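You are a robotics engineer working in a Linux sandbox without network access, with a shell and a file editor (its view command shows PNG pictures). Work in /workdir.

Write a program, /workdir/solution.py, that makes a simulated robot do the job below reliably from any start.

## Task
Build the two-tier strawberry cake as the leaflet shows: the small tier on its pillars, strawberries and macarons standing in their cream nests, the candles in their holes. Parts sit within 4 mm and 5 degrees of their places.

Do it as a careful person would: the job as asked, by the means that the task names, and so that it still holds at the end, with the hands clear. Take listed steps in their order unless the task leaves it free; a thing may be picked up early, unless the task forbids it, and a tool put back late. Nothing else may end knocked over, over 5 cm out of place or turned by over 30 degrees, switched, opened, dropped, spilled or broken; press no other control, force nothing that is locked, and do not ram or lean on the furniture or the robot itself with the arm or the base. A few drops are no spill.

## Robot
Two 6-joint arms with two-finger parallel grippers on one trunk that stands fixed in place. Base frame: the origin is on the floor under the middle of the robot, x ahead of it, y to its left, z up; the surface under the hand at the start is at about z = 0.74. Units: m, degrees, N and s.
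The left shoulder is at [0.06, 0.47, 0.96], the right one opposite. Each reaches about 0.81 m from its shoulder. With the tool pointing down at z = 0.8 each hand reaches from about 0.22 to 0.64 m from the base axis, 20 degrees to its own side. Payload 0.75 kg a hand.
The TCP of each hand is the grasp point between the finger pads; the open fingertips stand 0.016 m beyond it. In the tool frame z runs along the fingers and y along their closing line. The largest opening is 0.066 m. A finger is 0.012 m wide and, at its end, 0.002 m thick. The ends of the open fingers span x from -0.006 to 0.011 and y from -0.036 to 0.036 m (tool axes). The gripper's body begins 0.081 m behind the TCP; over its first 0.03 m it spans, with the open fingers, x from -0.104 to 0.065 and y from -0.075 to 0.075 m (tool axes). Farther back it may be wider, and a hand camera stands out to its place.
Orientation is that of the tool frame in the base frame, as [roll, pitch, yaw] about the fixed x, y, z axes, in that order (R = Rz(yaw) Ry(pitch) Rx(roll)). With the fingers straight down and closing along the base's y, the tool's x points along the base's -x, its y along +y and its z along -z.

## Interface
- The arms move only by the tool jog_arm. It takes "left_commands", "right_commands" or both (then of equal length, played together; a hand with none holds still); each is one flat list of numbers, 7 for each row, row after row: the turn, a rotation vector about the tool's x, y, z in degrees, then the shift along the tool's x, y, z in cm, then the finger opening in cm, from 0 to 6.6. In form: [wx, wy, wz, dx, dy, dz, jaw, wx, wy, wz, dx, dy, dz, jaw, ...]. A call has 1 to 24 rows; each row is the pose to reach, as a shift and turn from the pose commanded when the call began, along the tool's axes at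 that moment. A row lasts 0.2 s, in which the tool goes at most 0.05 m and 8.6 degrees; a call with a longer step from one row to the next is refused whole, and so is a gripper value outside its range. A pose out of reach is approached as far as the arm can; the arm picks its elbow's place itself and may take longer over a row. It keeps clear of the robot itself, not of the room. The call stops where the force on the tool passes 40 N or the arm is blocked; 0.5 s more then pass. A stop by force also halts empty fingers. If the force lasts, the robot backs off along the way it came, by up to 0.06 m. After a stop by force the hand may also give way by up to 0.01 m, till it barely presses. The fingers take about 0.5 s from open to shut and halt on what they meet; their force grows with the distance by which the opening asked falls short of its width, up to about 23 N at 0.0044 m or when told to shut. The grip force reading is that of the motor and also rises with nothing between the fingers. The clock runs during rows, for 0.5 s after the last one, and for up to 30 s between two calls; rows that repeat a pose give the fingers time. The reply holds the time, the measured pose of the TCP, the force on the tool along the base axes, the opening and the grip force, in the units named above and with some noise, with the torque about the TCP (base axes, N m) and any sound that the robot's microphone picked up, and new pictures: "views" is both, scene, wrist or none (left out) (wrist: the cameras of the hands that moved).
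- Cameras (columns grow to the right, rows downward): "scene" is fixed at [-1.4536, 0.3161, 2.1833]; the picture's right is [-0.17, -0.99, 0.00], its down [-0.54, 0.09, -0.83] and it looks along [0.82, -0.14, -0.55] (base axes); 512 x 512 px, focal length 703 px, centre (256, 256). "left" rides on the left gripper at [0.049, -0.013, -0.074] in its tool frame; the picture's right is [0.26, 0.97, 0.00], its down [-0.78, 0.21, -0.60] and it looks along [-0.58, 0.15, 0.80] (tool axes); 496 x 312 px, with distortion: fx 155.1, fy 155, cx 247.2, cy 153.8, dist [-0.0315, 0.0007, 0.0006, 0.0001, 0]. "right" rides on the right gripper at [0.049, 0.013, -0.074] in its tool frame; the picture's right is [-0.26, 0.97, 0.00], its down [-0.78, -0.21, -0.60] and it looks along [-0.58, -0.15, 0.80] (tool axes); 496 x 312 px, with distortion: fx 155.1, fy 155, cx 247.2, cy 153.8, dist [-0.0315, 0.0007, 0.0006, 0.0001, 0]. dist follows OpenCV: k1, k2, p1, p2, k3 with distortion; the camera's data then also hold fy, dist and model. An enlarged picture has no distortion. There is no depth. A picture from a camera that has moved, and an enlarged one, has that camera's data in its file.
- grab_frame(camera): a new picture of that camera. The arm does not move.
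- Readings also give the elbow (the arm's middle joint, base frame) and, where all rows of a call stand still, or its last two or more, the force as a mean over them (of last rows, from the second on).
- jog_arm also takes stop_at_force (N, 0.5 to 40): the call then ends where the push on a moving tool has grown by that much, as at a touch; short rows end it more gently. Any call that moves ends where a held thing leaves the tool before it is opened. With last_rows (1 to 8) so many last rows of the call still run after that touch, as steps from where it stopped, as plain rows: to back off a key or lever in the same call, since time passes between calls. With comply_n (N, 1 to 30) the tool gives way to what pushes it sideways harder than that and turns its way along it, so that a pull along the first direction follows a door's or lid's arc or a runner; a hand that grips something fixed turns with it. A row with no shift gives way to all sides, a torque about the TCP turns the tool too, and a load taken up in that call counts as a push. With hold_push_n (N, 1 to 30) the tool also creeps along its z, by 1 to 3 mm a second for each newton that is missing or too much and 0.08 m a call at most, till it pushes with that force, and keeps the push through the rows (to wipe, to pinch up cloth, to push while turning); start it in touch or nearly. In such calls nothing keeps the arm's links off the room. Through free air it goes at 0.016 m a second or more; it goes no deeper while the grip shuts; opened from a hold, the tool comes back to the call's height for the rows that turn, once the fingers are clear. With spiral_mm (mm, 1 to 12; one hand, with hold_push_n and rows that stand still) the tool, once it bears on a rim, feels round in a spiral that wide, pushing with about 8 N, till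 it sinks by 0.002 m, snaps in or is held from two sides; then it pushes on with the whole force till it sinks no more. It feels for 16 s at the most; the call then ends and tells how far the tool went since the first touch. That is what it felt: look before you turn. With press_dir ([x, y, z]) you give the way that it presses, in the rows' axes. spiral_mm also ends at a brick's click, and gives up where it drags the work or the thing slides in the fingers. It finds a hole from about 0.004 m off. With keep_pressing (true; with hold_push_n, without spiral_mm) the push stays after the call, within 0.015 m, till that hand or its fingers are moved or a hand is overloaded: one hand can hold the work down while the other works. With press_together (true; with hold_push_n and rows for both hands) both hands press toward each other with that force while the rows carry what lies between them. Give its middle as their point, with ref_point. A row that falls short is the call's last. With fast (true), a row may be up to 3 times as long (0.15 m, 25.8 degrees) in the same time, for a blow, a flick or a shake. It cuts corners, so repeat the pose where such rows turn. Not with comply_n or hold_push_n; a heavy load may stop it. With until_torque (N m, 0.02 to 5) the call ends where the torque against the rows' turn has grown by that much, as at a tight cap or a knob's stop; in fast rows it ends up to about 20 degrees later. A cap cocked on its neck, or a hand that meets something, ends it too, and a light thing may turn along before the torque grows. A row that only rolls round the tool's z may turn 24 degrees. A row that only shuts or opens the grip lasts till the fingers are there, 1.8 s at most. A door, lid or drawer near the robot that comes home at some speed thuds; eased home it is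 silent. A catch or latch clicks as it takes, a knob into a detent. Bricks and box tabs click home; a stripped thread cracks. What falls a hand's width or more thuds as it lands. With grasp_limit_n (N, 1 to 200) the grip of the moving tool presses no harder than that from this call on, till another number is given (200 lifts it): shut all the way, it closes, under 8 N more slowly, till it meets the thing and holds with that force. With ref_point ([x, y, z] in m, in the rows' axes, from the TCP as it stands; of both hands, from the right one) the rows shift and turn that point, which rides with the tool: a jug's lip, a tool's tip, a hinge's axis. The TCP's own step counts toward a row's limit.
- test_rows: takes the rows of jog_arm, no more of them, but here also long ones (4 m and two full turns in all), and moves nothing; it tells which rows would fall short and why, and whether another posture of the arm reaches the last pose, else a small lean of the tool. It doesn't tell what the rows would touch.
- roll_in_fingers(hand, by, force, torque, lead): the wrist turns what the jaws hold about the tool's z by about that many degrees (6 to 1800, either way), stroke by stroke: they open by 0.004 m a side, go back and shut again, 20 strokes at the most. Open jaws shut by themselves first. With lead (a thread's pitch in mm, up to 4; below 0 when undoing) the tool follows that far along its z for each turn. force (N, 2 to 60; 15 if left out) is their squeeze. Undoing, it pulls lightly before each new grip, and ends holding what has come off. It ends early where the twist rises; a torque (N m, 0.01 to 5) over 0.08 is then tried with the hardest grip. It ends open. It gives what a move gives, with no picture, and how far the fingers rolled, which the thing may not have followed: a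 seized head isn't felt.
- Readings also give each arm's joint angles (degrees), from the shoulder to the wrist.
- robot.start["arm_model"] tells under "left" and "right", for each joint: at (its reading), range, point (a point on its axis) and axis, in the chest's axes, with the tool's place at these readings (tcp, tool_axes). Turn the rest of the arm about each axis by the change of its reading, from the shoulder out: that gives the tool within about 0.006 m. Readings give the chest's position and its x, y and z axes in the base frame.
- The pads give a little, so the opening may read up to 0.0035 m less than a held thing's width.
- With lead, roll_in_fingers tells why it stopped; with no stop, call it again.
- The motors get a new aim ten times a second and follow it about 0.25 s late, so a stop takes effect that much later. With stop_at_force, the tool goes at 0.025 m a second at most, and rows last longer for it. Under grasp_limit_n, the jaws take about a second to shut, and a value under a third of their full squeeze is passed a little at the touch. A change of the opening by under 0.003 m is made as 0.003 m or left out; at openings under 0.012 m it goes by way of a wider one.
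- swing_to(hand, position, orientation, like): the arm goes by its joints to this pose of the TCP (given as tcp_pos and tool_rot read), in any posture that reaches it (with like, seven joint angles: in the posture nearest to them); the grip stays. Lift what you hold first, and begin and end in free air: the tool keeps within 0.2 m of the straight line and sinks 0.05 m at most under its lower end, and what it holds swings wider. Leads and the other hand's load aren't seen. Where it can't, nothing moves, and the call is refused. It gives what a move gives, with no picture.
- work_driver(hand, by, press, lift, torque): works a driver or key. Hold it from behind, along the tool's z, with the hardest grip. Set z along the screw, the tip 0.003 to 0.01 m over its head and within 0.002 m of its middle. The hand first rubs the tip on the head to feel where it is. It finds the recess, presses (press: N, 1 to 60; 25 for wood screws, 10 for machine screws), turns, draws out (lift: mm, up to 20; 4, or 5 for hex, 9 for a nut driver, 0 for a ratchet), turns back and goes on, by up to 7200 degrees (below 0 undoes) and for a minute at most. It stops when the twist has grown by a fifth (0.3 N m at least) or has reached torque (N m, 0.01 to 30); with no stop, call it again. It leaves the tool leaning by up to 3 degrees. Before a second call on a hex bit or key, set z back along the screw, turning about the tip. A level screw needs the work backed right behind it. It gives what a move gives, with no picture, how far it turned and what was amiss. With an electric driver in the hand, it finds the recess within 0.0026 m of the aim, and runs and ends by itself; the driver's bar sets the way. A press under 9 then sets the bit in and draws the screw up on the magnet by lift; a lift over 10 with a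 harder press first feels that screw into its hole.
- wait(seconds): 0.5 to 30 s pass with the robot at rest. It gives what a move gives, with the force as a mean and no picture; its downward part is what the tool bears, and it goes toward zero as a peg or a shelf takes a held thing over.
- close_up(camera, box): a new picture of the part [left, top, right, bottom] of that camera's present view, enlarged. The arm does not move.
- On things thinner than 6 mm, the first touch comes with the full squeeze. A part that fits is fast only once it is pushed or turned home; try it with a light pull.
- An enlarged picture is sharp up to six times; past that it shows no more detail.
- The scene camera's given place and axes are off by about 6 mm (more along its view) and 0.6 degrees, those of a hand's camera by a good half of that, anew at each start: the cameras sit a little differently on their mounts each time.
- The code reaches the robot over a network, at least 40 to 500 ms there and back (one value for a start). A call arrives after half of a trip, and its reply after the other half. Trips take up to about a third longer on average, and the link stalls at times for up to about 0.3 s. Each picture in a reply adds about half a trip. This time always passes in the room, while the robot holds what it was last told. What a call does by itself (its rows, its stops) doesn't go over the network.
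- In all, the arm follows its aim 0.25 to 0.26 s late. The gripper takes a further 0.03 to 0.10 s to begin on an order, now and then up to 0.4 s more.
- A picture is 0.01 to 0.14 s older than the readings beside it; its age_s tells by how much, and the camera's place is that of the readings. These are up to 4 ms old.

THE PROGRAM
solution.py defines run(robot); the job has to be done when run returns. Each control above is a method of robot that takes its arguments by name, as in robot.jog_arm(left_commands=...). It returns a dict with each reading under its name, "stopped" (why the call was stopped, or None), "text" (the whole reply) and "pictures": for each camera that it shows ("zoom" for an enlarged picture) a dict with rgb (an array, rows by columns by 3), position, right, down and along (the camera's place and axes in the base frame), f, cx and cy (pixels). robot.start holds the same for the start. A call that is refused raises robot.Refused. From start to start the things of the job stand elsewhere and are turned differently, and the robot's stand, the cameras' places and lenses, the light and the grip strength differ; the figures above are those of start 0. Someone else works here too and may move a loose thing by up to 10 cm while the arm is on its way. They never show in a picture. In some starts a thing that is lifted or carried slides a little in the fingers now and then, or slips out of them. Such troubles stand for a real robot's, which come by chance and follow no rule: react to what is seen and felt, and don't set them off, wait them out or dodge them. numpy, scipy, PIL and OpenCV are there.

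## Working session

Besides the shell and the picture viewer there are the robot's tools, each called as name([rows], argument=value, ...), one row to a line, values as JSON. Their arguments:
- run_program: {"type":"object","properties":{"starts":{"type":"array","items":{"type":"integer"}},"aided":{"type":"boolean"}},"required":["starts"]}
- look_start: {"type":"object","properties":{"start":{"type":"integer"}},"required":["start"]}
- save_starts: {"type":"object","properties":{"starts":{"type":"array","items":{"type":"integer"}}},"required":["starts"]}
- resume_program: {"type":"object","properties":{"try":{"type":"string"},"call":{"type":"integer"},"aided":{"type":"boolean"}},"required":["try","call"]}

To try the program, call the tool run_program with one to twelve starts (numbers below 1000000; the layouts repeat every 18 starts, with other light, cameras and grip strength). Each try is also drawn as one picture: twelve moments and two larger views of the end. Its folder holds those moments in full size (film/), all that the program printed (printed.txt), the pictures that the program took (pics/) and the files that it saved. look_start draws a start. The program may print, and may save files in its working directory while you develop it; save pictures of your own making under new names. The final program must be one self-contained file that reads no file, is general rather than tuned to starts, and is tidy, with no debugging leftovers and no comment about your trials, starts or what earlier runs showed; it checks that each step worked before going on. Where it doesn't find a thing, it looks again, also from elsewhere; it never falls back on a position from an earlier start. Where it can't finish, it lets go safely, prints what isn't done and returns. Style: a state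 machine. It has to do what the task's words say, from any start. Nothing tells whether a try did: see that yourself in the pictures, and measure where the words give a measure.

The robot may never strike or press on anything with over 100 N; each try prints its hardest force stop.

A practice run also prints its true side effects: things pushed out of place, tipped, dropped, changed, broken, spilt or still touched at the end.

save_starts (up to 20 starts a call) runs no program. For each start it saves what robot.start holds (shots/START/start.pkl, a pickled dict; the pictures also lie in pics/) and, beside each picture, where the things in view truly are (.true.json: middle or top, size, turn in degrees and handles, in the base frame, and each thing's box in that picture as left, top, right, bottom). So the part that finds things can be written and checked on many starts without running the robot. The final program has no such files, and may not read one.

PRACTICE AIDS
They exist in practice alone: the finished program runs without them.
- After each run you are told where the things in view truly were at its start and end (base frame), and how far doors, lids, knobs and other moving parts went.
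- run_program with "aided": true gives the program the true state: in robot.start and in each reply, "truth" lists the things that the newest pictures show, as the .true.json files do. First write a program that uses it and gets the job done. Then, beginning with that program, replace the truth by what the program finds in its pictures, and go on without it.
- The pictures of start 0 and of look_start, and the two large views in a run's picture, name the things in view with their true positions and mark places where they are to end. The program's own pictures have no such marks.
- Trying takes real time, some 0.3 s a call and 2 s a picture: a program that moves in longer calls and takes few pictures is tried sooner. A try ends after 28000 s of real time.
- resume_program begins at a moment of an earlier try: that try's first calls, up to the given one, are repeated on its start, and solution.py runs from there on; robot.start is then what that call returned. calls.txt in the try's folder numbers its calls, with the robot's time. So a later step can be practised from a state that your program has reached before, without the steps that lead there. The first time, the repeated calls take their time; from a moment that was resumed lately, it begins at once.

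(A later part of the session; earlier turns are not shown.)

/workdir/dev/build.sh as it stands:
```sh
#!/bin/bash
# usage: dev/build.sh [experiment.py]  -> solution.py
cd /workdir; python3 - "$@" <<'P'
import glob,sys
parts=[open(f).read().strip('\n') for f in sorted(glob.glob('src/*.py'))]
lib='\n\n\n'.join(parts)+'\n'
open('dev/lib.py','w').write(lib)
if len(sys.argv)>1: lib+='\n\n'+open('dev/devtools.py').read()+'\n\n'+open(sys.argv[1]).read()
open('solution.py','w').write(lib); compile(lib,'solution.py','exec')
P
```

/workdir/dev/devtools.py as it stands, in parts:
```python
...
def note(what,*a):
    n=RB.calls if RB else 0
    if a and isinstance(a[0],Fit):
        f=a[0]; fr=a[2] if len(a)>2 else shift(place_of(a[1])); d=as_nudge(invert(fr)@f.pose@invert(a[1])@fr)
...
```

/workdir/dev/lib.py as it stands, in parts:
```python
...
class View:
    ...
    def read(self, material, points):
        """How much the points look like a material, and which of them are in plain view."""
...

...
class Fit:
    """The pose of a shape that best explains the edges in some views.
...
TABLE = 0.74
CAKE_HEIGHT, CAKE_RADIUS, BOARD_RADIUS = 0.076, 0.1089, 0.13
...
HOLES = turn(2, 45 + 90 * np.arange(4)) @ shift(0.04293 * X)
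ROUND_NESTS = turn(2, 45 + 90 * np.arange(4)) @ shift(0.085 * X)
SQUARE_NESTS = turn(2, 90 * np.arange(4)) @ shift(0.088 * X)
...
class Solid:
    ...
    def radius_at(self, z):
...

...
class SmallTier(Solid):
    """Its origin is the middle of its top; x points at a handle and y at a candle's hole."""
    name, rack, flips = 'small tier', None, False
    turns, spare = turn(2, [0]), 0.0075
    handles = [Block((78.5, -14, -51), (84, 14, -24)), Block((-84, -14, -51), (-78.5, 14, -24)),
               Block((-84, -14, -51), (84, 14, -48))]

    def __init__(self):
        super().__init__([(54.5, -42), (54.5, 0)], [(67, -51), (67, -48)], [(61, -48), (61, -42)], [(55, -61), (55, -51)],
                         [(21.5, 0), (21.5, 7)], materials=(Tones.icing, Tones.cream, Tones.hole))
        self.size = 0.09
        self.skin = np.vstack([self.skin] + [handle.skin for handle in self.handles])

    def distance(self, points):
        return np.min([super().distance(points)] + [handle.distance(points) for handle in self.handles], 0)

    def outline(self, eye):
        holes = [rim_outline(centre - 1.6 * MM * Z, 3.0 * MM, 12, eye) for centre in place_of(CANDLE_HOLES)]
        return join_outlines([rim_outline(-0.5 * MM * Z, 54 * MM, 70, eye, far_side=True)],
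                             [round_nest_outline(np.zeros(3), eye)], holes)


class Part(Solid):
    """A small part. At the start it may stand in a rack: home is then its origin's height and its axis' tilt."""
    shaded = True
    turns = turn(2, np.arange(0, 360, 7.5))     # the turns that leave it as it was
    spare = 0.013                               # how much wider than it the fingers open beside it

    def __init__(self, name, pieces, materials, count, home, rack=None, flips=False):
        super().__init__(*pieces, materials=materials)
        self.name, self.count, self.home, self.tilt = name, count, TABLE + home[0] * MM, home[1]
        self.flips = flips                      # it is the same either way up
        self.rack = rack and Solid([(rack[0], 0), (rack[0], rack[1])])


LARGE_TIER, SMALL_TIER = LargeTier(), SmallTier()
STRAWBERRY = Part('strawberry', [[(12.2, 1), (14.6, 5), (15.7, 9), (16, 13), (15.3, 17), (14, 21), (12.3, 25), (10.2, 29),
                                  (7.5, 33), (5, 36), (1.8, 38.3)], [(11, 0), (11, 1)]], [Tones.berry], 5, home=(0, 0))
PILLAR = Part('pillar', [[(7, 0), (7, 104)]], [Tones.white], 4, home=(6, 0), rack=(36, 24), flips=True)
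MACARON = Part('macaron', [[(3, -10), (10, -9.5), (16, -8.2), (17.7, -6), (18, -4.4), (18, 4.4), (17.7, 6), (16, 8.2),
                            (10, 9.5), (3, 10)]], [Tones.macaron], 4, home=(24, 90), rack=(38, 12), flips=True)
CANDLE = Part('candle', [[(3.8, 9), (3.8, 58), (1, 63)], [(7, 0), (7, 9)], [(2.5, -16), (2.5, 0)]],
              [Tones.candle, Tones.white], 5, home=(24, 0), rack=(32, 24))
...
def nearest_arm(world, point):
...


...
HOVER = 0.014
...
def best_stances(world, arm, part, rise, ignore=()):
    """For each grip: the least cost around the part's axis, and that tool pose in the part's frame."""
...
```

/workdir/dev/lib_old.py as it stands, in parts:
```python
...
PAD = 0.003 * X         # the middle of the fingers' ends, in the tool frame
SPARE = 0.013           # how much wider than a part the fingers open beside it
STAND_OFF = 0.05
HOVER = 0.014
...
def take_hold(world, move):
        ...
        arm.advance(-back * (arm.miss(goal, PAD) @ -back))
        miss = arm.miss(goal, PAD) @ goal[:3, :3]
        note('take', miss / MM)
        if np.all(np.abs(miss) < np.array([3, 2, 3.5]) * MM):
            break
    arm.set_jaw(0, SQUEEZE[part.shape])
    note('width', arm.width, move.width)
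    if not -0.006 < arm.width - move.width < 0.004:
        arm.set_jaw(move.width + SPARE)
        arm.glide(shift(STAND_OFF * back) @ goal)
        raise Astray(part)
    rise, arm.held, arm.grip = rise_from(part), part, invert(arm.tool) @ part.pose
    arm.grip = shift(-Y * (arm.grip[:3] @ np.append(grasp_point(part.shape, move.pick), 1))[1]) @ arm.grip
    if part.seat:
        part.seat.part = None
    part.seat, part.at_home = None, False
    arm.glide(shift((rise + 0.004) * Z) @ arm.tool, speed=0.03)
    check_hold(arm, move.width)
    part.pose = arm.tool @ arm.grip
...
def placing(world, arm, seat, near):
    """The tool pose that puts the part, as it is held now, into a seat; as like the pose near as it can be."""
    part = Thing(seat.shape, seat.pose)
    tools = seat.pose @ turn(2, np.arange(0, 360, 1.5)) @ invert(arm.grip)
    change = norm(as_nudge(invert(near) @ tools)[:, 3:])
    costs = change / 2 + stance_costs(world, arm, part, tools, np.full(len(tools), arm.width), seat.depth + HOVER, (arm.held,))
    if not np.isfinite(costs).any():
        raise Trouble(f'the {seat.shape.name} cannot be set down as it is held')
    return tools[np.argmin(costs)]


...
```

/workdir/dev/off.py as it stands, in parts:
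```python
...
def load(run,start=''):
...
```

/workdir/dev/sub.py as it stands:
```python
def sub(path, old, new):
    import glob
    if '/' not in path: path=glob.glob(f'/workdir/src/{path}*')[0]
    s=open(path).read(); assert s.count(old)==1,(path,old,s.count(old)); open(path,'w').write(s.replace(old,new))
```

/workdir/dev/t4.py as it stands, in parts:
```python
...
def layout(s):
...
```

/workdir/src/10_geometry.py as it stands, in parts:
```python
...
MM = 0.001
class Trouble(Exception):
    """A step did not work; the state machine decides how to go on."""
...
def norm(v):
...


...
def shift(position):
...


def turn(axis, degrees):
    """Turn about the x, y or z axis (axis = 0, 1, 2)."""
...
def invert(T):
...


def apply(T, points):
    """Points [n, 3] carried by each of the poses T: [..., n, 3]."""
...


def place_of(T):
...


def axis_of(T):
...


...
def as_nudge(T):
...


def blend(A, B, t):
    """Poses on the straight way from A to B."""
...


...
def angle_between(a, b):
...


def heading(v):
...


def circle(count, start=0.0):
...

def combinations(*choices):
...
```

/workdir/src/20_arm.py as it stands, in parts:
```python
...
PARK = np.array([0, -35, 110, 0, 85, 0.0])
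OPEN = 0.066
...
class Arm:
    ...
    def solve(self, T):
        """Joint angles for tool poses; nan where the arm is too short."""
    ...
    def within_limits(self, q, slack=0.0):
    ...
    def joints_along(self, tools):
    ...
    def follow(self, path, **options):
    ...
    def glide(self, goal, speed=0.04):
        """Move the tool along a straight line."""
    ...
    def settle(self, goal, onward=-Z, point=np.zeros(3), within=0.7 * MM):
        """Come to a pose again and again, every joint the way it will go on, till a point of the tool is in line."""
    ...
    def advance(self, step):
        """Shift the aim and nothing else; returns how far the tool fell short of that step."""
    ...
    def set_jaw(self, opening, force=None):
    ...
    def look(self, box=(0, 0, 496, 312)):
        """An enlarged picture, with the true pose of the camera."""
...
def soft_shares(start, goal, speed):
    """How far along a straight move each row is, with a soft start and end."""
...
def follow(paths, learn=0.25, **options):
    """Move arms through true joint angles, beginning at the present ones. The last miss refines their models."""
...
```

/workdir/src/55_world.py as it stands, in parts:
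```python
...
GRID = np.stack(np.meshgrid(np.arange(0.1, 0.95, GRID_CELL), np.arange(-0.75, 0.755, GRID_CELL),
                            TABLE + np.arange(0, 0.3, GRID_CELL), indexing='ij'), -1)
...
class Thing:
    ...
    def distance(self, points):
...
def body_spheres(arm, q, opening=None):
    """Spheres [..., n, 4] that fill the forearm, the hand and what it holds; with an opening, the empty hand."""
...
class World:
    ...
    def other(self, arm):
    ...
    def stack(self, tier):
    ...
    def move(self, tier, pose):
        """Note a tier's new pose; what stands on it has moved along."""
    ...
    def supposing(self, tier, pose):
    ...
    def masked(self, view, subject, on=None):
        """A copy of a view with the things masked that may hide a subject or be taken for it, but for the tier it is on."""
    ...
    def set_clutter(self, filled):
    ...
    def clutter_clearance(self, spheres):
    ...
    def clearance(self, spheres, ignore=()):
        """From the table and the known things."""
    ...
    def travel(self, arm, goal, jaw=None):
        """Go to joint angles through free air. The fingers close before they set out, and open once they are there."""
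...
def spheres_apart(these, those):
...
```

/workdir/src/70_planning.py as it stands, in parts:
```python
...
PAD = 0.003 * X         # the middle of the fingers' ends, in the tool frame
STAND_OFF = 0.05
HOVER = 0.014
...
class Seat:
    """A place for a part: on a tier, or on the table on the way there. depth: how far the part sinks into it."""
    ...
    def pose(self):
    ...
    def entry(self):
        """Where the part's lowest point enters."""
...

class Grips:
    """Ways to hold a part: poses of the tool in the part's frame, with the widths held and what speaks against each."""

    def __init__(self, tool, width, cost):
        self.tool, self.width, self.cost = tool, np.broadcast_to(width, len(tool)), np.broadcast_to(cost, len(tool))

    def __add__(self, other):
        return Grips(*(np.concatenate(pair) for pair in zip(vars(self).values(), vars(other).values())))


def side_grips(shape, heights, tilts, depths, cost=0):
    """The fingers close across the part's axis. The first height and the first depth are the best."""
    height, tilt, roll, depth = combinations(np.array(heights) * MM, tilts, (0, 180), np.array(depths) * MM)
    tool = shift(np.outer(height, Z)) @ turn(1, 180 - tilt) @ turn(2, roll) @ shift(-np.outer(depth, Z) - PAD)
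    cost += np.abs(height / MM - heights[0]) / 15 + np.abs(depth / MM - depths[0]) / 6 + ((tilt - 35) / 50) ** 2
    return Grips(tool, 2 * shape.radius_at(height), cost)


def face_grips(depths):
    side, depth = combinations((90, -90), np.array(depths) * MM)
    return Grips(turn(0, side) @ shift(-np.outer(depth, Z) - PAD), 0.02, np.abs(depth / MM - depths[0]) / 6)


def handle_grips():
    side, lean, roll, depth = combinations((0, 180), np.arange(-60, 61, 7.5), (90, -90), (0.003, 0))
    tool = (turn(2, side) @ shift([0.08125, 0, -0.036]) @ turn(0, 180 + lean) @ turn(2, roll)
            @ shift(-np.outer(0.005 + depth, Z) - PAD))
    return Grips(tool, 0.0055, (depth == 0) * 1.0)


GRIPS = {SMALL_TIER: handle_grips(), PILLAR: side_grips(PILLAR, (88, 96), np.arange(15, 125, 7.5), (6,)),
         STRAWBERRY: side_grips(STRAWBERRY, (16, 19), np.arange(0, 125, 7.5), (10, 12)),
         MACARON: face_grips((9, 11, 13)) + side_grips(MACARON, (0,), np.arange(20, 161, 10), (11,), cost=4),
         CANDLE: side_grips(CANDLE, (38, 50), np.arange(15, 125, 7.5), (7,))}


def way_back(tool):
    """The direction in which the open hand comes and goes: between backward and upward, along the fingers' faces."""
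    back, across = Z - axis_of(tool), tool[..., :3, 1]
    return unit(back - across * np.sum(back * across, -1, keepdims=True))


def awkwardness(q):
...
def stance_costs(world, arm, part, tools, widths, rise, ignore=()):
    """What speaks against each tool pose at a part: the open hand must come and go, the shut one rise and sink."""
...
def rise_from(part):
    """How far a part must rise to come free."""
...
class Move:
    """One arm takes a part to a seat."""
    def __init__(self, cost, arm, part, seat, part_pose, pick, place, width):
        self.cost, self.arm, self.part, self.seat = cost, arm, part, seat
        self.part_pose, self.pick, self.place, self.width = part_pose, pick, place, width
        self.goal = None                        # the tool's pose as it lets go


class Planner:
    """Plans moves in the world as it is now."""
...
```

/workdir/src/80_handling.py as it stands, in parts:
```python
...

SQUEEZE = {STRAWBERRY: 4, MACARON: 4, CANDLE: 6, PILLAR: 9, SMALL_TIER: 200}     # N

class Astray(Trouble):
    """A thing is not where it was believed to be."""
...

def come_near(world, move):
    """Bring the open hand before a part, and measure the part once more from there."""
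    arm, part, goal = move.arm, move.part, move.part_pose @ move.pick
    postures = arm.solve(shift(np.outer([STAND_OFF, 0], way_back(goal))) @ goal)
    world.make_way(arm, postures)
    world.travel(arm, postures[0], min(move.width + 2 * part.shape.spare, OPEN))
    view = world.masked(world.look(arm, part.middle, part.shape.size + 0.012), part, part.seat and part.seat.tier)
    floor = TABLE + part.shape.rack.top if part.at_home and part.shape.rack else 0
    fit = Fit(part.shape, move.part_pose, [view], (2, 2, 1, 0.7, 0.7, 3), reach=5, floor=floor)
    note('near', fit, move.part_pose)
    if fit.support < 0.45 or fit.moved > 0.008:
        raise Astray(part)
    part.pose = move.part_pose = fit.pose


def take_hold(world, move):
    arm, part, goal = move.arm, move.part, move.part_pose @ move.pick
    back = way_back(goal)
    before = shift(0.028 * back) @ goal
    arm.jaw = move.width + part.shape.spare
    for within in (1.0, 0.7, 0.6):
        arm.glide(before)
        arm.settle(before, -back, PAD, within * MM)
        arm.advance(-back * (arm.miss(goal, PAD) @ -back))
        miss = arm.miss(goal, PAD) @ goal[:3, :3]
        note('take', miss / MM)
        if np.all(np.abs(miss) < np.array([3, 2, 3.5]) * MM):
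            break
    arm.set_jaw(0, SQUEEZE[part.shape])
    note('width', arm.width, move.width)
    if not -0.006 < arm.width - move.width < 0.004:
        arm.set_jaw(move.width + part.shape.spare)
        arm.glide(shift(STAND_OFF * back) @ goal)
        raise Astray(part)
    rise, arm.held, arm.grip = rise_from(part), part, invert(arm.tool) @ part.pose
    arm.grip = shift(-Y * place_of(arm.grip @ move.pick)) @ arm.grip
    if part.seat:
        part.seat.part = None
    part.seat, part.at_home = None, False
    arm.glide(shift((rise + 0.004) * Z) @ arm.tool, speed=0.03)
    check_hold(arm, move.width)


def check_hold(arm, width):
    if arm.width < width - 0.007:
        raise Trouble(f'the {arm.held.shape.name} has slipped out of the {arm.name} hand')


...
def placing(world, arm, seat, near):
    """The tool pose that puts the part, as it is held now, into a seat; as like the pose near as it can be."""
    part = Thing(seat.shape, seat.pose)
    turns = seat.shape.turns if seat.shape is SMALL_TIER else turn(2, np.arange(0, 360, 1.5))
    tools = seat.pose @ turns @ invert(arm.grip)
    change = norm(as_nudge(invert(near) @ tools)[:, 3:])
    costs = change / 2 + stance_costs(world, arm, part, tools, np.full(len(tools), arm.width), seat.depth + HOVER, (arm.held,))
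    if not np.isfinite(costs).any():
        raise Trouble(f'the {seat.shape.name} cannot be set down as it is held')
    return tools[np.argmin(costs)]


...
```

```bash
cd /workdir; python3 - <<'E'
import sys; sys.path.insert(0,'dev')
from sub import sub
s=open('src/70_planning.py').read()
a=s.index('def handle_grips'); b=s.index('GRIPS = {')
s=s[:a]+'''def handle_grips():
    """The fingers close on the edges of a handle; the hand leans outward, best with its camera over the tier."""
    side, lean, roll = combinations((0, 180), np.arange(0, 68, 7.5), (0, 180))
    tool = (turn(2, side) @ shift([0.08125, 0, -0.035]) @ turn(1, 180 + lean) @ turn(2, roll) @ shift(-0.008 * Z - PAD))
    return Grips(tool, 0.028, roll / 120 + np.abs(lean - 45) / 60)


'''+s[b:]
s=s.replace('side_grips(PILLAR, (88, 96), np.arange(15, 125, 7.5), (6,))','side_grips(PILLAR, (88, 96), np.arange(15, 125, 7.5), (6, 12))')
s=s.replace('np.arange(15, 125, 7.5), (7,))','np.arange(15, 125, 7.5), (7, 13))')
open('src/70_planning.py','w').write(s)
sub('40','''    name, rack, flips = 'small tier', None, False
    turns, spare = turn(2, [0]), 0.0075
''','''    name, rack, turns = 'small tier', None, turn(2, [0])
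''')
sub('40','''    spare = 0.013                               # how much wider than it the fingers open beside it
''','')
sub('70','STAND_OFF = 0.05','SPARE = 0.013           # how much wider than a part the fingers open beside it\nSTAND_OFF = 0.05')
for f in ('src/70_planning.py','src/80_handling.py'):
    s=open(f).read().replace('part.shape.spare','SPARE'); open(f,'w').write(s)
sub('80','SMALL_TIER: 200}','SMALL_TIER: 7}')
sub('80','''    turns = seat.shape.turns if seat.shape is SMALL_TIER else turn(2, np.arange(0, 360, 1.5))
    tools = seat.pose @ turns @ invert(arm.grip)
''','''    tools = seat.pose @ turn(2, np.arange(0, 360, 1.5)) @ invert(arm.grip)
''')
s=open('src/80_handling.py').read()
a=s.index('def come_near'); b=s.index('def check_hold')
s=s[:a]+'''def come_near(world, move):
    """Bring the open hand before a part, and measure the part once more from there."""
    arm, part = move.arm, move.part
    world.travel(arm, move.postures[0], min(move.width + 2 * SPARE, OPEN))
    view = world.masked(world.look(arm, part.middle, part.shape.size + 0.012), part, part.seat and part.seat.tier)
    fit = Fit(part.shape, move.part_pose, [view], (2, 2, 1, 0.7, 0.7, 3), reach=5, floor=floor_of(part))
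    note('near', fit, move.part_pose)
    if fit.support < 0.45 or fit.moved > 0.008:
        raise Astray(part)
    move.part_pose = fit.pose


def floor_of(part):
    """The height below which a part is hidden in its seat or rack."""
    return part.seat.entry[2] + MM if part.seat else TABLE + part.shape.rack.top if part.at_home and part.shape.rack else 0


def close_on(move):
    arm, part, goal = move.arm, move.part, move.part_pose @ move.pick
    back = way_back(goal)
    before = shift(0.028 * back) @ goal
    arm.jaw = move.width + SPARE
    for within in (1.0, 0.7, 0.6):
        arm.glide(before)
        arm.settle(before, -back, PAD, within * MM)
        arm.advance(-back * (arm.miss(goal, PAD) @ -back))
        miss = arm.miss(goal, PAD) @ goal[:3, :3]
        note('take', miss / MM)
        if np.all(np.abs(miss) < np.array([3, 2, 3.5]) * MM):
            break
    arm.set_jaw(0, SQUEEZE[part.shape])
    note('width', arm.width, move.width)
    if not -0.006 < arm.width - move.width < 0.004 or arm.width < 0.002:
        withdraw(move, goal)
        raise Astray(part)


def withdraw(move, tool):
    """Open the fingers and take them away from about that pose."""
    arm = move.arm
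    arm.set_jaw(move.width + SPARE)
    arm.glide(shift(STAND_OFF * way_back(tool) + max(-arm.miss(tool)[2], 0) / 2 * Z) @ tool)


def lift(move):
    arm, part = move.arm, move.part
    rise, arm.held, arm.grip = rise_from(part), part, invert(arm.tool) @ move.part_pose
    arm.grip = shift(-Y * place_of(arm.grip @ move.pick)) @ arm.grip
    if part.seat:
        part.seat.part = None
    part.seat, part.at_home = None, False
    arm.glide(shift((rise + 0.004) * Z) @ arm.tool, speed=0.03)
    check_hold(move)


'''+s[b:]
s=s.replace('''def check_hold(arm, width):
    if arm.width < width - 0.007:
        raise Trouble(f'the {arm.held.shape.name} has slipped out of the {arm.name} hand')''','''def check_hold(move):
    if move.arm.width < max(move.width - 0.009, 0.002):
        raise Trouble(f'the {move.part.shape.name} has slipped out of the {move.arm.name} hand')''')
s=s.replace('check_hold(arm, move.width)','check_hold(move)')
s=s.replace('''    arm.set_jaw(move.width + SPARE)
    arm.glide(shift(STAND_OFF * way_back(move.goal) + max(-arm.miss(move.goal)[2], 0) / 2 * Z) @ move.goal)
''','''    withdraw(move, move.goal)
''')
open('src/80_handling.py','w').write(s)
sub('70','''        self.goal = None                        # the tool's pose as it lets go
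''','''        self.goal = None                        # the tool's pose as it lets go
        tool = part_pose @ pick
        self.postures = arm.solve(shift(np.outer([STAND_OFF, 0], way_back(tool))) @ tool)       # before and at the part
''')
E
cat > src/85_hauling.py <<'E'
# ---------------------------------------------------------------------------
# Moving the tiers: the small one by its handles, the large one by its pillars
# ---------------------------------------------------------------------------

class Haul:
    """One hand or both move a tier through some poses."""

    def __init__(self, tier, way, holds):
        self.tier, self.way, self.holds = tier, way, holds
        self.cost = sum(hold.cost for hold in holds)


def passing(way, speed):
    """The poses of the rows that lead through some poses."""
    return np.concatenate([blend(a, b, soft_shares(a, b, speed)) for a, b in zip(way, way[1:])])


def holds_on(world, arm, tier, part, way):
    """The best few ways in which a hand can hold a part of a tier all along a way."""
    grips, turns, path = GRIPS[part.shape], part.shape.turns[::2], passing(way, 0.2)
    picks = (turns[:, None] @ grips.tool).reshape(-1, 4, 4)
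    local, widths = invert(tier.pose) @ part.pose @ picks, np.tile(grips.width, len(turns))
    q = arm.solve(path[:, None] @ local)
    costs = np.where(arm.within_limits(q).all(0) & (np.abs(np.diff(q, axis=0)).max((0, 2)) < 15),
                     np.tile(grips.cost, len(turns)) + awkwardness(q).max(0), np.inf)
    for end in (way[0], way[-1]):
        good = np.isfinite(costs)
        with world.supposing(tier, end):
            costs[good] += stance_costs(world, arm, part, end @ local[good], widths[good], 0) / 2
    best = np.argsort(costs)[:min(np.isfinite(costs).sum(), 12)]
    spheres = body_spheres(arm, q[::3, best], widths[best])
    gaps = np.minimum(world.clearance(spheres, ignore=world.stack(tier)), world.clutter_clearance(spheres)).min(0)
    return [Move(costs[k], arm, part, None, part.pose, picks[k], picks[k], widths[k]) for k in best[gaps > 0.003]]


def plan_haul(world, tier, way, arms):
    """The best holds for one hand or both; None if there are none."""
    parts = [tier] if tier is world.small_tier else [thing for thing in world.parts(PILLAR) if thing.seat]
    choices = []
    for arm in arms:
        choices.append([hold for part in parts for hold in holds_on(world, arm, tier, part, way)])
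        if not choices[-1]:
            return None
    for holds in sorted(product(*choices), key=lambda holds: sum(hold.cost for hold in holds)):
        if len(holds) == 1 or fit_together(*holds):
            return Haul(tier, way, holds)


def fit_together(one, other):
    if norm(place_of(one.part_pose @ one.pick) - place_of(other.part_pose @ other.pick)) < 0.08:
        return False
    these, those = (body_spheres(hold.arm, hold.postures, hold.width + SPARE) for hold in (one, other))
    return spheres_apart(these, those.reshape(-1, 4)).min() > 0.025


def sliding_gap(world, tier, path):
    """How near a tier comes to other things as it slides along a path."""
    rim = np.pad(apply(path, tier.shape.rim), ((0, 0), (0, 0), (0, 1)))
    rim[..., 2] = TABLE + 0.02
    gaps = [thing.distance(rim[..., :3] - low * Z).min(-1) for thing in world.things for low in (0, 0.014)
            if thing not in world.stack(tier)]
    return np.min(gaps + [world.clutter_clearance(rim) + 0.01], 0)


def slides_freely(world, tier, way):
    gaps = sliding_gap(world, tier, passing(way, 0.1))
    return gaps.min() > min(gaps[0] - MM, 0.008) and gaps[-1] > min(gaps[0], 0.012) - MM


def carrying_way(start, seat):
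    high = max(place_of(start)[2], place_of(seat.pose)[2] + seat.depth) + 0.022
    return [start, *(shift((high - place_of(T)[2]) * Z) @ T for T in (start, seat.pose)), seat.pose]


def plan_carry(world, seat):
    return plan_haul(world, world.small_tier, carrying_way(world.small_tier.pose, seat), world.arms)


def plan_slide(world, seat):
    """One hand slides the small tier to where both can take it to its seat."""
    tier, left, right = world.small_tier, *world.arms
    x, y, yaw = combinations(np.arange(0.25, 0.5, 0.015), np.arange(-0.34, 0.3, 0.02), np.arange(-60, 61, 15))
    goals = shift(np.column_stack([x, y, 0 * x + place_of(tier.pose)[2]])) @ turn(2, heading(seat.pose[:3, 0]) + yaw)
    reach = np.max([norm(apply(goals, [0.16 * X, -0.16 * X]) - arm.shoulder).min(1) for arm in world.arms], 0)
    gaps = sliding_gap(world, tier, goals)
    costs = (norm(place_of(goals) - place_of(tier.pose)) + 5 * np.maximum(reach - 0.6, 0) + np.abs(yaw) / 1000
             + 3 * np.maximum(0.03 - gaps, 0) + world.random.uniform(0, 0.03, len(x)) + np.where(gaps > 0.012, 0, np.inf))
    best = None
    for goal in goals[np.argsort(costs)[:min(np.isfinite(costs).sum(), 60)]]:
        with world.supposing(tier, goal):
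            carry = plan_carry(world, seat)
        if carry and (best is None or carry.cost < best.cost):
            slide = find_slide(world, tier, goal)
            if slide:
                slide.cost = slide.cost / 2 + carry.cost
                best = slide if best is None or slide.cost < best.cost else best
        if best and best.cost < 6:
            break
    return best


def find_slide(world, tier, goal):
    """Straight to a goal while turning either way round, else by a detour."""
    start, arm = tier.pose, nearest_arm(world, tier.middle)
    angle = heading((goal @ invert(start))[:3, 0])
    for attempt in range(60):
        detour = np.append(world.random.normal(0, min(attempt // 2, 12) / 250, 2), 0)
        share = world.random.uniform(0, 1) if attempt > 1 else 0.5
        whole = angle - 360 * np.sign(angle) * (attempt % 2 and abs(angle) > 130)
        middle = shift((place_of(goal) - place_of(start)) / 2 + detour) @ start @ turn(2, np.clip(share * whole, -170, 170))
        way = [start, middle, goal]
        haul = slides_freely(world, tier, way) and plan_haul(world, tier, way, [arm])
        if haul:
            return haul


def take_tier(world, haul):
    """Close the hands on their holds; returns each tool's pose in the tier's frame."""
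    for arm in world.arms:
        world.travel(arm, PARK)
    for hold in haul.holds:
        come_near(world, hold)
        close_on(hold)
    return {hold.arm: invert(haul.tier.pose) @ hold.arm.tool for hold in haul.holds}


def lead_tier(world, haul, tools, way, speed=0.04, learn=0.0):
    for leg in zip(way, way[1:]):
        follow({arm: arm.joints_along(passing(leg, speed) @ tool) for arm, tool in tools.items()}, learn=learn)
        world.move(haul.tier, leg[1])
        for hold in haul.holds:
            check_hold(hold)
E
python3 - <<'E'
import sys; sys.path.insert(0,'/workdir/dev')
from sub import sub
sub('10','from contextlib import contextmanager\n','from contextlib import contextmanager\nfrom itertools import product\n')
sub('40',"""    name = 'large tier'
""","""    name, rim = 'large tier', BOARD_RADIUS * circle(60)
""")
sub('40',"""        self.skin = np.vstack([self.skin] + [handle.skin for handle in self.handles])
""","""        self.skin = np.vstack([self.skin] + [handle.skin for handle in self.handles])
        self.rim = np.vstack([self.radius * circle(32), self.handles[2].skin, 0.084 * circle(2)])
""")
E
dev/build.sh; cd dev; cat > t11.py <<'E'
from t4 import *
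for s in range(18):
    w=layout(s); C=w.cake.pose
    if C[0,3]>.47: w.cake.pose=C=shift([-.035,0,0])@C@turn(2,20 if C[1,3]>.01 else -20)
    w.things=[t for t in w.things if t.shape not in(PILLAR,STRAWBERRY)]+[Thing(PILLAR,C@h@shift(-.05*Z)) for h in HOLES]+[Thing(STRAWBERRY,C@n) for n in ROUND_NESTS]+[Thing(MACARON,C@n@shift(.018*Z)@turn(1,90)) for n in SQUARE_NESTS]
    seat=Seat(SMALL_TIER,w.cake,shift(.105*Z)@turn(2,-90),.01); t=time.time()
    h=plan_carry(w,seat); print(s,'direct',h and round(h.cost,1),end=' ')
    h=plan_slide(w,seat); D=lambda T:(int(T[0,3]*1000),int(T[1,3]*1000),int(heading(T[:3,0])))
    G=lambda m:(round(angle_between(axis_of(m.pick),-Z)),'up' if m.pick[0,0]*m.pick[0,3]<0 else 'down',round(m.cost,1))
    if h:
        with w.supposing(w.small_tier,h.way[-1]): c=plan_carry(w,seat)
        print(round(h.cost,1),[D(T) for T in h.way],G(h.holds[0]),[G(m) for m in c.holds],round(time.time()-t,1))
    else: print(None,round(time.time()-t,1))
E
python3 t11.py | sed 's/np.float64//g'
```

```text
0 direct None 3.4 [(381, -251, -52), (361, -225, -61), (340, -199, -72)] (45, 'up', (0.3)) [(30, 'down', (1.9)), (52, 'up', (1.4))] 1.3
1 direct None Traceback (most recent call last):
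  File "/workdir/dev/t11.py", line 8, in <module>
    h=plan_slide(w,seat); D=lambda T:(int(T[0,3]*1000),int(T[1,3]*1000),int(heading(T[:3,0])))
  File "/workdir/dev/lib.py", line 1770, in plan_slide
    carry = plan_carry(world, seat)
  File "/workdir/dev/lib.py", line 1755, in plan_carry
    return plan_haul(world, world.small_tier, carrying_way(world.small_tier.pose, seat), world.arms)
  File "/workdir/dev/lib.py", line 1720, in plan_haul
    choices.append([hold for part in parts for hold in holds_on(world, arm, tier, part, way)])
                                                       ~~~~~~~~^^^^^^^^^^^^^^^^^^^^^^^^^^^^^
  File "/workdir/dev/lib.py", line 1699, in holds_on
    grips, turns, path = GRIPS[part.shape], part.shape.turns[::2], passing(way, 0.2)
                                                                   ~~~~~~~^^^^^^^^^^
  File "/workdir/dev/lib.py", line 1694, in passing
    return np.concatenate([blend(a, b, soft_shares(a, b, speed)) for a, b in zip(way, way[1:])])
                                       ~~~~~~~~~~~^^^^^^^^^^^^^
  File "/workdir/dev/lib.py", line 334, in soft_shares
    return ease(np.linspace(0, 1, int(rows) + 3))
                ~~~~~~~~~~~^^^^^^^^^^^^^^^^^^^^^
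    y = _nx.arange(
        ~~~~~~~~~~^
        0, num, dtype=dt, device=device
        ^^^^^^^^^^^^^^^^^^^^^^^^^^^^^^^
    ).reshape((-1,) + (1,) * ndim(delta))
    ^
ValueError: Maximum allowed size exceeded
```

```bash
cd /workdir; python3 - <<'E'
import sys; sys.path.insert(0,'/workdir/dev')
from sub import sub
sub('55','''        change = pose @ invert(tier.pose)
        for thing in self.stack(tier):
            thing.pose = change @ thing.pose
''','''        tier.pose = pose
        for thing in self.things:
            if thing.seat and thing.seat.tier is tier:
                self.move(thing, thing.seat.pose)
''')
E
dev/build.sh; cd dev; python3 t11.py | sed 's/np.float64//g'
```

```text
0 direct None 3.4 [(382, -251, -52), (361, -225, -62), (340, -199, -72)] (45, 'up', (0.3)) [(30, 'down', (1.9)), (52, 'up', (1.4))] 1.3
1 direct None None 1.5
2 direct None None 4.9
3 direct None None 2.4
4 direct None 8.3 [(416, -325, -178), (363, -252, -130), (310, -179, -83)] (0, 'up', (0.8)) [(60, 'down', (6.8)), (38, 'up', (1.1))] 4.2
5 direct None None 1.6
6 direct None 3.1 [(430, -303, -157), (377, -261, -110), (325, -219, -63)] (0, 'up', (0.8)) [(30, 'down', (2.0)), (38, 'up', (0.7))] 1.4
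7 direct 2.7 2.9 [(347, -235, -48), (343, -217, -65), (340, -199, -82)] (15, 'up', (0.6)) [(30, 'up', (1.7)), (30, 'up', (0.9))] 1.5
8 direct None None 2.2
9 direct None None 2.1
10 direct None 3.3 [(361, -377, 63), (328, -298, -7), (295, -219, -79)] (15, 'up', (0.7)) [(30, 'down', (2.0)), (38, 'up', (1.0))] 1.6
11 direct None None 2.0
12 direct None 3.6 [(364, -268, 158), (337, -233, -148), (310, -199, -94)] (0, 'up', (0.8)) [(22, 'up', (1.8)), (30, 'up', (1.4))] 1.4
13 direct None 3.5 [(374, -380, 135), (319, -299, -155), (265, -219, -86)] (0, 'up', (0.8)) [(22, 'down', (1.9)), (30, 'up', (1.2))] 1.4
14 direct None 2.8 [(348, -299, 98), (329, -249, -177), (310, -199, -93)] (7, 'up', (0.8)) [(38, 'up', (1.0)), (30, 'up', (1.4))] 1.5
15 direct None None 28.3
16 direct None None 2.2
17 direct None 3.9 [(391, -410, 159), (358, -314, -137), (325, -219, -74)] (7, 'up', (0.6)) [(38, 'down', (2.7)), (38, 'up', (0.8))] 1.4
```

```bash
cd /workdir/dev; cat > t12.py <<'E'
from t4 import *
st=pickle.load(open('/workdir/shots/0/start.pkl','rb'))
class RB: start=st
w=World(RB); w.set_clutter((GRID[...,0]>.71)&(GRID[...,2]<.9)); base=list(w.things)
G=GRIPS[SMALL_TIER]; lean=np.round(angle_between(axis_of(G.tool),-Z)); up=G.tool[:,0,0]*G.tool[:,0,3]<0
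def costs(x,y,yaw):
    C=shift([x,y,.816])@turn(2,yaw); w.cake=Thing(LARGE_TIER,C); w.things=base+[w.cake]+[Thing(PILLAR,C@h@shift(-.05*Z)) for h in HOLES]+[Thing(STRAWBERRY,C@n) for n in ROUND_NESTS]+[Thing(MACARON,C@n@shift(.018*Z)@turn(1,90)) for n in SQUARE_NESTS]
    t=Thing(SMALL_TIER,C@shift(.105*Z)@turn(2,-90)); o=[]
    for a in w.arms:
        c=stance_costs(w,a,t,t.pose@G.tool,G.width,.035); k=np.argmin(c)
        o.append('%2d@%2d'%(round(c[k]),lean[k]) if c[k]<99 else '  X  ')
    return ' '.join(o)
for y in (-.06,0,.05):
    print('y',y,'yaw',np.arange(-25,26,10))
    for x in (.46,.49,.51,.53,.55):
        print(x,' | '.join(costs(x,y,a) for a in range(-25,26,10)),flush=True)
E
python3 t12.py
```

```text
y -0.06 yaw [-25 -15  -5   5  15  25]
0.46  1@68  0@ 0 |  0@38  0@ 0 |  0@22  0@ 0 |  0@15  0@ 0 |  0@15  0@ 0 |  0@15  0@ 0
0.49   X    0@ 0 |  0@52  0@ 0 |  0@30  0@ 0 |  0@22  0@ 0 |  0@22  0@ 7 |  0@15  0@30
0.51   X    0@ 0 |  1@68  0@ 0 |  0@38  0@ 0 |  0@30  0@ 7 |  0@22  0@15 |  0@22  1@60
0.53   X    0@ 0 |   X    0@ 7 |  0@45  0@ 7 |  0@38  0@15 |  0@30  0@30 |  0@22   X  
0.55   X    0@ 7 |   X    0@ 7 |  0@60  0@15 |  0@38  0@22 |  0@30  0@52 |  0@30   X  
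y 0 yaw [-25 -15  -5   5  15  25]
0.46  0@30  0@ 0 |  0@15  0@ 0 |  0@ 7  0@ 0 |  0@ 0  0@ 7 |  0@ 0  0@15 |  0@ 0  0@30
0.49  1@68  0@ 7 |  0@30  0@ 7 |  0@15  0@ 7 |  0@ 7  0@15 |  0@ 7  0@30 |  0@ 7  1@68
0.51   X    0@ 7 |  0@38  0@ 7 |  0@22  0@15 |  0@15  0@22 |  0@ 7  0@38 |  0@ 7   X  
0.53   X    0@15 |  0@60  0@15 |  0@30  0@22 |  0@22  0@30 |  0@15  0@60 |  0@15   X  
0.55   X    0@15 |   X    0@22 |  0@38  0@30 |  0@30  0@38 |  0@22   X   |  0@15   X  
y 0.05 yaw [-25 -15  -5   5  15  25]
0.46  0@ 0  0@ 7 |  0@ 0  0@ 7 |  0@ 0  0@15 |  0@ 0  0@22 |  0@ 0  0@30 |  0@ 0  0@60
0.49  0@38  0@15 |  0@ 7  0@15 |  0@ 0  0@22 |  0@ 0  0@30 |  0@ 0  0@45 |  0@ 0   X  
0.51  2@60  0@15 |  0@22  0@22 |  0@ 7  0@30 |  0@ 7  0@38 |  0@ 0  0@60 |  0@ 0   X  
0.53   X    0@22 |  0@38  0@22 |  0@15  0@30 |  0@ 7  0@45 |  0@ 7   X   |  0@ 7   X  
0.55   X    0@30 |  0@60  0@30 |  0@30  0@38 |  0@15  0@52 |  0@15   X   |  0@ 7   X  
```

```bash
cd /workdir; python3 - <<'E'
import sys; sys.path.insert(0,'/workdir/dev')
from sub import sub
sub('85','''def carrying_way(''','''def difficulty(world, seats, enough=np.inf):
    """The cost of the worst of some seats, were they all filled; the count ends early at enough."""
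    parts = [Thing(seat.shape, seat.pose) for seat in seats if seat.part is None]
    things, worst = world.things, 0
    world.things = things + parts
    for part in sorted(parts, key=lambda part: -part.middle[0]):
        grips, both = GRIPS[part.shape], part.shape is SMALL_TIER
        steep = 9 * (both & (angle_between(axis_of(grips.tool), -Z) > 35))
        costs = [np.min(best_stances(world, arm, part, 2.5 * HOVER)[0] + grips.cost + steep) for arm in world.arms]
        worst = max(worst, max(costs) if both else min(costs))
        if worst >= enough:
            break
    world.things = things
    return worst


def plan_shift(world, seats):
    """Both hands draw and turn the large tier a little, so that they can reach some seats on it; None if that is no gain."""
    cake, best, least = world.cake, None, difficulty(world, seats) - 1.5
    offsets = np.vstack([np.zeros(3), 0.02 * circle(8), 0.038 * circle(12)])
    goals = (shift(offsets)[:, None] @ world.cake_origin @ turn(2, np.arange(-24, 25, 6))).reshape(-1, 4, 4)
    efforts = norm(as_nudge(invert(cake.pose) @ goals) * [1, 1, 1, 2, 2, 2]) / 50
    for effort, goal in sorted(zip(efforts, goals), key=lambda option: option[0]):
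        if effort + 1 < least and slides_freely(world, cake, [cake.pose, goal]):
            with world.supposing(cake, shift(0.005 * X) @ blend(cake.pose, goal, 0.9)):
                cost = effort + difficulty(world, seats, least - effort)
            haul = cost < least and plan_haul(world, cake, [cake.pose, goal], world.arms)
            if haul and cost + haul.cost / 8 < least:
                best, least = haul, cost + haul.cost / 8
    return best


def carrying_way(''')
E
dev/build.sh; cd dev; cat > t11.py <<'E'
from t4 import *
D=lambda T:(int(T[0,3]*1000),int(T[1,3]*1000),int(heading(T[:3,0])))
G=lambda m:(round(angle_between(axis_of(m.pick),-Z)),'up' if m.pick[0,0]*m.pick[0,3]<0 else 'dn',round(float(m.cost),1))
def fill(w,seats):
    for s in seats: t=Thing(s.shape,s.pose); t.seat=s; s.part=t; w.things.append(t)
def sh(w,seats):
    t=time.time(); d=difficulty(w,seats); h=plan_shift(w,seats)
    if h: w.move(w.cake,h.way[-1])
    print('  shift %.1f'%d,h and ([D(T) for T in h.way],round(float(h.cost),1),round(float(difficulty(w,seats)),1)),'%.0fs'%(time.time()-t),end='')
for s in map(int,sys.argv[1:]):
    w=layout(s); w.cake_origin=w.cake.pose=shift(.002*Z)@w.cake.pose; w.things=[t for t in w.things if t.shape is not PILLAR]; print(s,end='')
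    fill(w,[Seat(PILLAR,w.cake,h@shift(-.05*Z),.05) for h in HOLES])
    nests=[Seat(STRAWBERRY,w.cake,n,.007) for n in ROUND_NESTS]+[Seat(MACARON,w.cake,n@shift(.018*Z)@turn(1,90),.007) for n in SQUARE_NESTS]
    sh(w,nests); w.things=[t for t in w.things if t.shape is not STRAWBERRY]; fill(w,nests)
    seat=Seat(SMALL_TIER,w.cake,shift(.105*Z)@turn(2,-90),.01); sh(w,[seat]); t=time.time()
    h=plan_carry(w,seat); print('\n    direct',h and round(h.cost,1),end=' ')
    h=plan_slide(w,seat)
    if h:
        with w.supposing(w.small_tier,h.way[-1]): c=plan_carry(w,seat)
        print(round(h.cost,1),[D(T) for T in h.way],G(h.holds[0]),[G(m) for m in c.holds],round(time.time()-t,1))
    else: print(None,round(time.time()-t,1))
E
(python3 t11.py 0 1 2 3 4 5 6 7 8 > /tmp/a.txt & python3 t11.py 9 10 11 12 13 14 15 16 17 > /tmp/b.txt; wait); cat /tmp/a.txt /tmp/b.txt
```

```text
Still running in the background as job /tmp/bash_jobs.1000/129eef3f2ae7 (pid 5969).
```

```bash
cat /tmp/a.txt /tmp/b.txt; ps aux | grep t11 | head; kill -- -$(cat /tmp/bash_jobs.1000/129eef3f2ae7/pid)
```

```text
agent     6000  0.0  0.0   4320  2692 ?        S    02:21   0:00 grep t11
```

```bash
cd /workdir; python3 - <<'E'
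import sys; sys.path.insert(0,'/workdir/dev')
from sub import sub
s=open('src/85_hauling.py').read()
a=s.index('def difficulty('); b=s.index('def carrying_way(')
s=s[:a]+'''def strain(world, seats, cakes):
    """For poses of the large tier: how hard the worst of some seats on it is to reach with a plain, steep grip."""
    worst = np.zeros(len(cakes))
    for seat in seats:
        both = seat.shape is SMALL_TIER
        tools = seat.local @ GRIPS[seat.shape].plain()[0]
        tools = cakes[:, None] @ tools[angle_between(axis_of(tools), -Z) < (35 if both else 50)]
        costs = []
        for arm in world.arms:
            q = arm.solve(shift(np.outer([0, 0.04], Z))[:, None, None] @ tools)
            costs.append(np.where(arm.within_limits(q), awkwardness(q), 20).max(0).min(1))
        worst = np.maximum(worst, np.max(costs, 0) if both else np.min(costs, 0))
    return worst


def plan_shift(world, seats):
    """Both hands draw and turn the large tier a little, so that they can reach some seats on it; None if that is no gain."""
    cake, offsets = world.cake, np.vstack([np.zeros(3), 0.02 * circle(8), 0.038 * circle(12)])
    goals = (shift(offsets)[:, None] @ world.cake_origin @ turn(2, np.arange(-24, 25, 6))).reshape(-1, 4, 4)
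    gains = (strain(world, seats, shift(0.003 * X) @ cake.pose[None]) - strain(world, seats, shift(0.008 * X) @ goals)
             - norm(as_nudge(invert(cake.pose) @ goals) * [1, 1, 1, 2, 2, 2]) / 70 - 1)
    for goal in goals[np.argsort(-gains)[:min(np.sum(gains > 0), 40)]]:
        haul = slides_freely(world, cake, [cake.pose, goal]) and plan_haul(world, cake, [cake.pose, goal], world.arms)
        if haul:
            return haul


'''+s[b:]
s=s.replace('''    grips, turns, path = GRIPS[part.shape], part.shape.turns[::2], passing(way, 0.2)
    picks = (turns[:, None] @ grips.tool).reshape(-1, 4, 4)
    local, widths = invert(tier.pose) @ part.pose @ picks, np.tile(grips.width, len(turns))
    q = arm.solve(path[:, None] @ local)
    costs = np.where(arm.within_limits(q).all(0) & (np.abs(np.diff(q, axis=0)).max((0, 2)) < 15),
                     np.tile(grips.cost, len(turns)) + awkwardness(q).max(0), np.inf)
''','''    picks, widths, costs = GRIPS[part.shape].plain(np.inf if part is tier else 0.3)
    local = invert(tier.pose) @ part.pose @ picks
    q = arm.solve(passing(way, 0.2)[:, None] @ local)
    costs = np.where(arm.within_limits(q).all(0) & (np.abs(np.diff(q, axis=0)).max((0, 2)) < 15),
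                     costs + awkwardness(q).max(0), np.inf)
''')
s=s.replace("GRIPS[seat.shape].plain()[0]","GRIPS[seat.shape].plain(1 if both else 0.1)[0]")
open('src/85_hauling.py','w').write(s)
s=open('src/70_planning.py').read()
a=s.index('class Grips:'); b=s.index('def way_back')
s=s[:a]+'''class Grips:
    """Ways to hold a shape: poses of the tool in its frame, with the widths held and what speaks against each."""

    def __init__(self, shape, *kinds):
        self.turns = shape.turns
        self.tool, self.width, self.cost = (np.concatenate(column) for column in zip(*kinds))

    def plain(self, limit):
        """The tool poses, widths and costs of the grips that cost less than a limit, from all sides."""
        keep, turns = self.cost < limit, self.turns[::2]
        return ((turns[:, None] @ self.tool[keep]).reshape(-1, 4, 4), np.tile(self.width[keep], len(turns)),
                np.tile(self.cost[keep], len(turns)))


def side_grips(shape, heights, tilts, depths, cost=0):
    """The fingers close across the part's axis. The first height and the first depth are the best."""
    height, tilt, roll, depth = combinations(np.array(heights) * MM, tilts, (0, 180), np.array(depths) * MM)
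    tool = shift(np.outer(height, Z)) @ turn(1, 180 - tilt) @ turn(2, roll) @ shift(-np.outer(depth, Z) - PAD)
    cost += np.abs(height / MM - heights[0]) / 15 + np.abs(depth / MM - depths[0]) / 6 + ((tilt - 35) / 50) ** 2
    return tool, 2 * shape.radius_at(height), cost


def face_grips(depths):
    side, depth = combinations((90, -90), np.array(depths) * MM)
    return turn(0, side) @ shift(-np.outer(depth, Z) - PAD), np.full(len(side), 0.02), np.abs(depth / MM - depths[0]) / 6


def handle_grips():
    """The fingers close on the edges of a handle; the hand leans outward, best with its camera over the tier."""
    side, lean, roll = combinations((0, 180), np.arange(0, 68, 7.5), (0, 180))
    tool = turn(2, side) @ shift([0.08125, 0, -0.035]) @ turn(1, 180 + lean) @ turn(2, roll) @ shift(-0.008 * Z - PAD)
    return tool, np.full(len(side), 0.028), roll / 120 + np.abs(lean - 45) / 60


GRIPS = {shape: Grips(shape, *kinds) for shape, *kinds in [
    (SMALL_TIER, handle_grips()),
    (PILLAR, side_grips(PILLAR, (88, 96), np.arange(15, 125, 7.5), (6, 12))),
    (STRAWBERRY, side_grips(STRAWBERRY, (16, 19), np.arange(0, 125, 7.5), (10, 12))),
    (MACARON, face_grips((9, 11, 13)), side_grips(MACARON, (0,), np.arange(20, 161, 10), (11,), cost=4)),
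    (CANDLE, side_grips(CANDLE, (38, 50), np.arange(15, 125, 7.5), (7, 13)))]}


'''+s[b:]
open('src/70_planning.py','w').write(s)
E
dev/build.sh; cd dev; sed -i 's/d=difficulty(w,seats)/d=strain(w,seats,w.cake.pose[None])[0]/; s/float(difficulty(w,seats))/float(strain(w,seats,w.cake.pose[None])[0])/' t11.py; timeout 200 python3 -m cProfile -s cumtime t11.py 0 1 | head -32 | cut -c1-190
```

```text
0  shift 20.0 ([(545, 18, -2), (530, 3, -26)], 0.3, 0.1) 1s  shift 20.0 ([(530, 3, -26), (512, 0, -8)], 1.1, 0.4) 1s
    direct 3.2 2.7 [(382, -251, -52), (368, -225, -67), (355, -199, -83)] (30, 'up', 0.4) [(30, 'up', 1.6), (38, 'up', 0.9)] 1.5
1  shift 20.0 ([(546, -52, 2), (526, -52, -16)], 0.1, 0.2) 1s  shift 20.0 ([(526, -52, -16), (513, -33, -4)], 0.1, 0.3) 1s
    direct None 3.0 [(380, -361, -150), (367, -280, -114), (355, -199, -79)] (0, 'up', 0.8) [(30, 'up', 1.8), (38, 'up', 0.8)] 1.1
         1989455 function calls (1967978 primitive calls) in 7.189 seconds

   Ordered by: cumulative time

   ncalls  tottime  percall  cumtime  percall filename:lineno(function)
    530/1    0.004    0.000    7.194    7.194 {built-in method builtins.exec}
        1    0.000    0.000    7.194    7.194 t11.py:1(<module>)
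       12    0.002    0.000    4.094    0.341 lib.py:1721(plan_haul)
        4    0.000    0.000    4.016    1.004 t11.py:6(sh)
        4    0.001    0.000    3.996    0.999 lib.py:1770(plan_shift)
       45    0.011    0.000    3.698    0.082 lib.py:1704(holds_on)
       90    0.019    0.000    3.154    0.035 lib.py:1393(stance_costs)
      585    0.853    0.001    2.923    0.005 lib.py:999(clearance)
    14494    0.274    0.000    2.613    0.000 lib.py:916(distance)
    49057    0.036    0.000    2.429    0.000 lib.py:23(norm)
    49057    0.577    0.000    2.387    0.000 _linalg.py:2623(norm)
        2    0.001    0.001    2.145    1.072 lib.py:1791(plan_slide)
    58328    2.067    0.000    2.067    0.000 {method 'reduce' of 'numpy.ufunc' objects}
    12691    0.449    0.000    1.919    0.000 lib.py:640(distance)
        8    0.216    0.027    1.769    0.221 lib.py:1741(sliding_gap)
       72    0.003    0.000    1.064    0.015 __init__.py:1(<module>)
       16    0.077    0.005    0.674    0.042 lib.py:1755(strain)
     1164    0.321    0.000    0.661    0.001 lib.py:167(solve)
        6    0.000    0.000    0.650    0.108 lib.py:1787(plan_carry)
    651/1    0.003    0.000    0.479    0.479 <frozen importlib._bootstrap>:1349(_find_and_load)
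    649/1    0.002    0.000    0.479    0.479 <frozen importlib._bootstrap>:1304(_find_and_load_unlocked)
    622/1    0.001    0.000    0.479    0.479 <frozen importlib._bootstrap>:911(_load_unlocked)
    509/1    0.001    0.000    0.479    0.479 <frozen importlib._bootstrap_external>:1017(exec_module)
```

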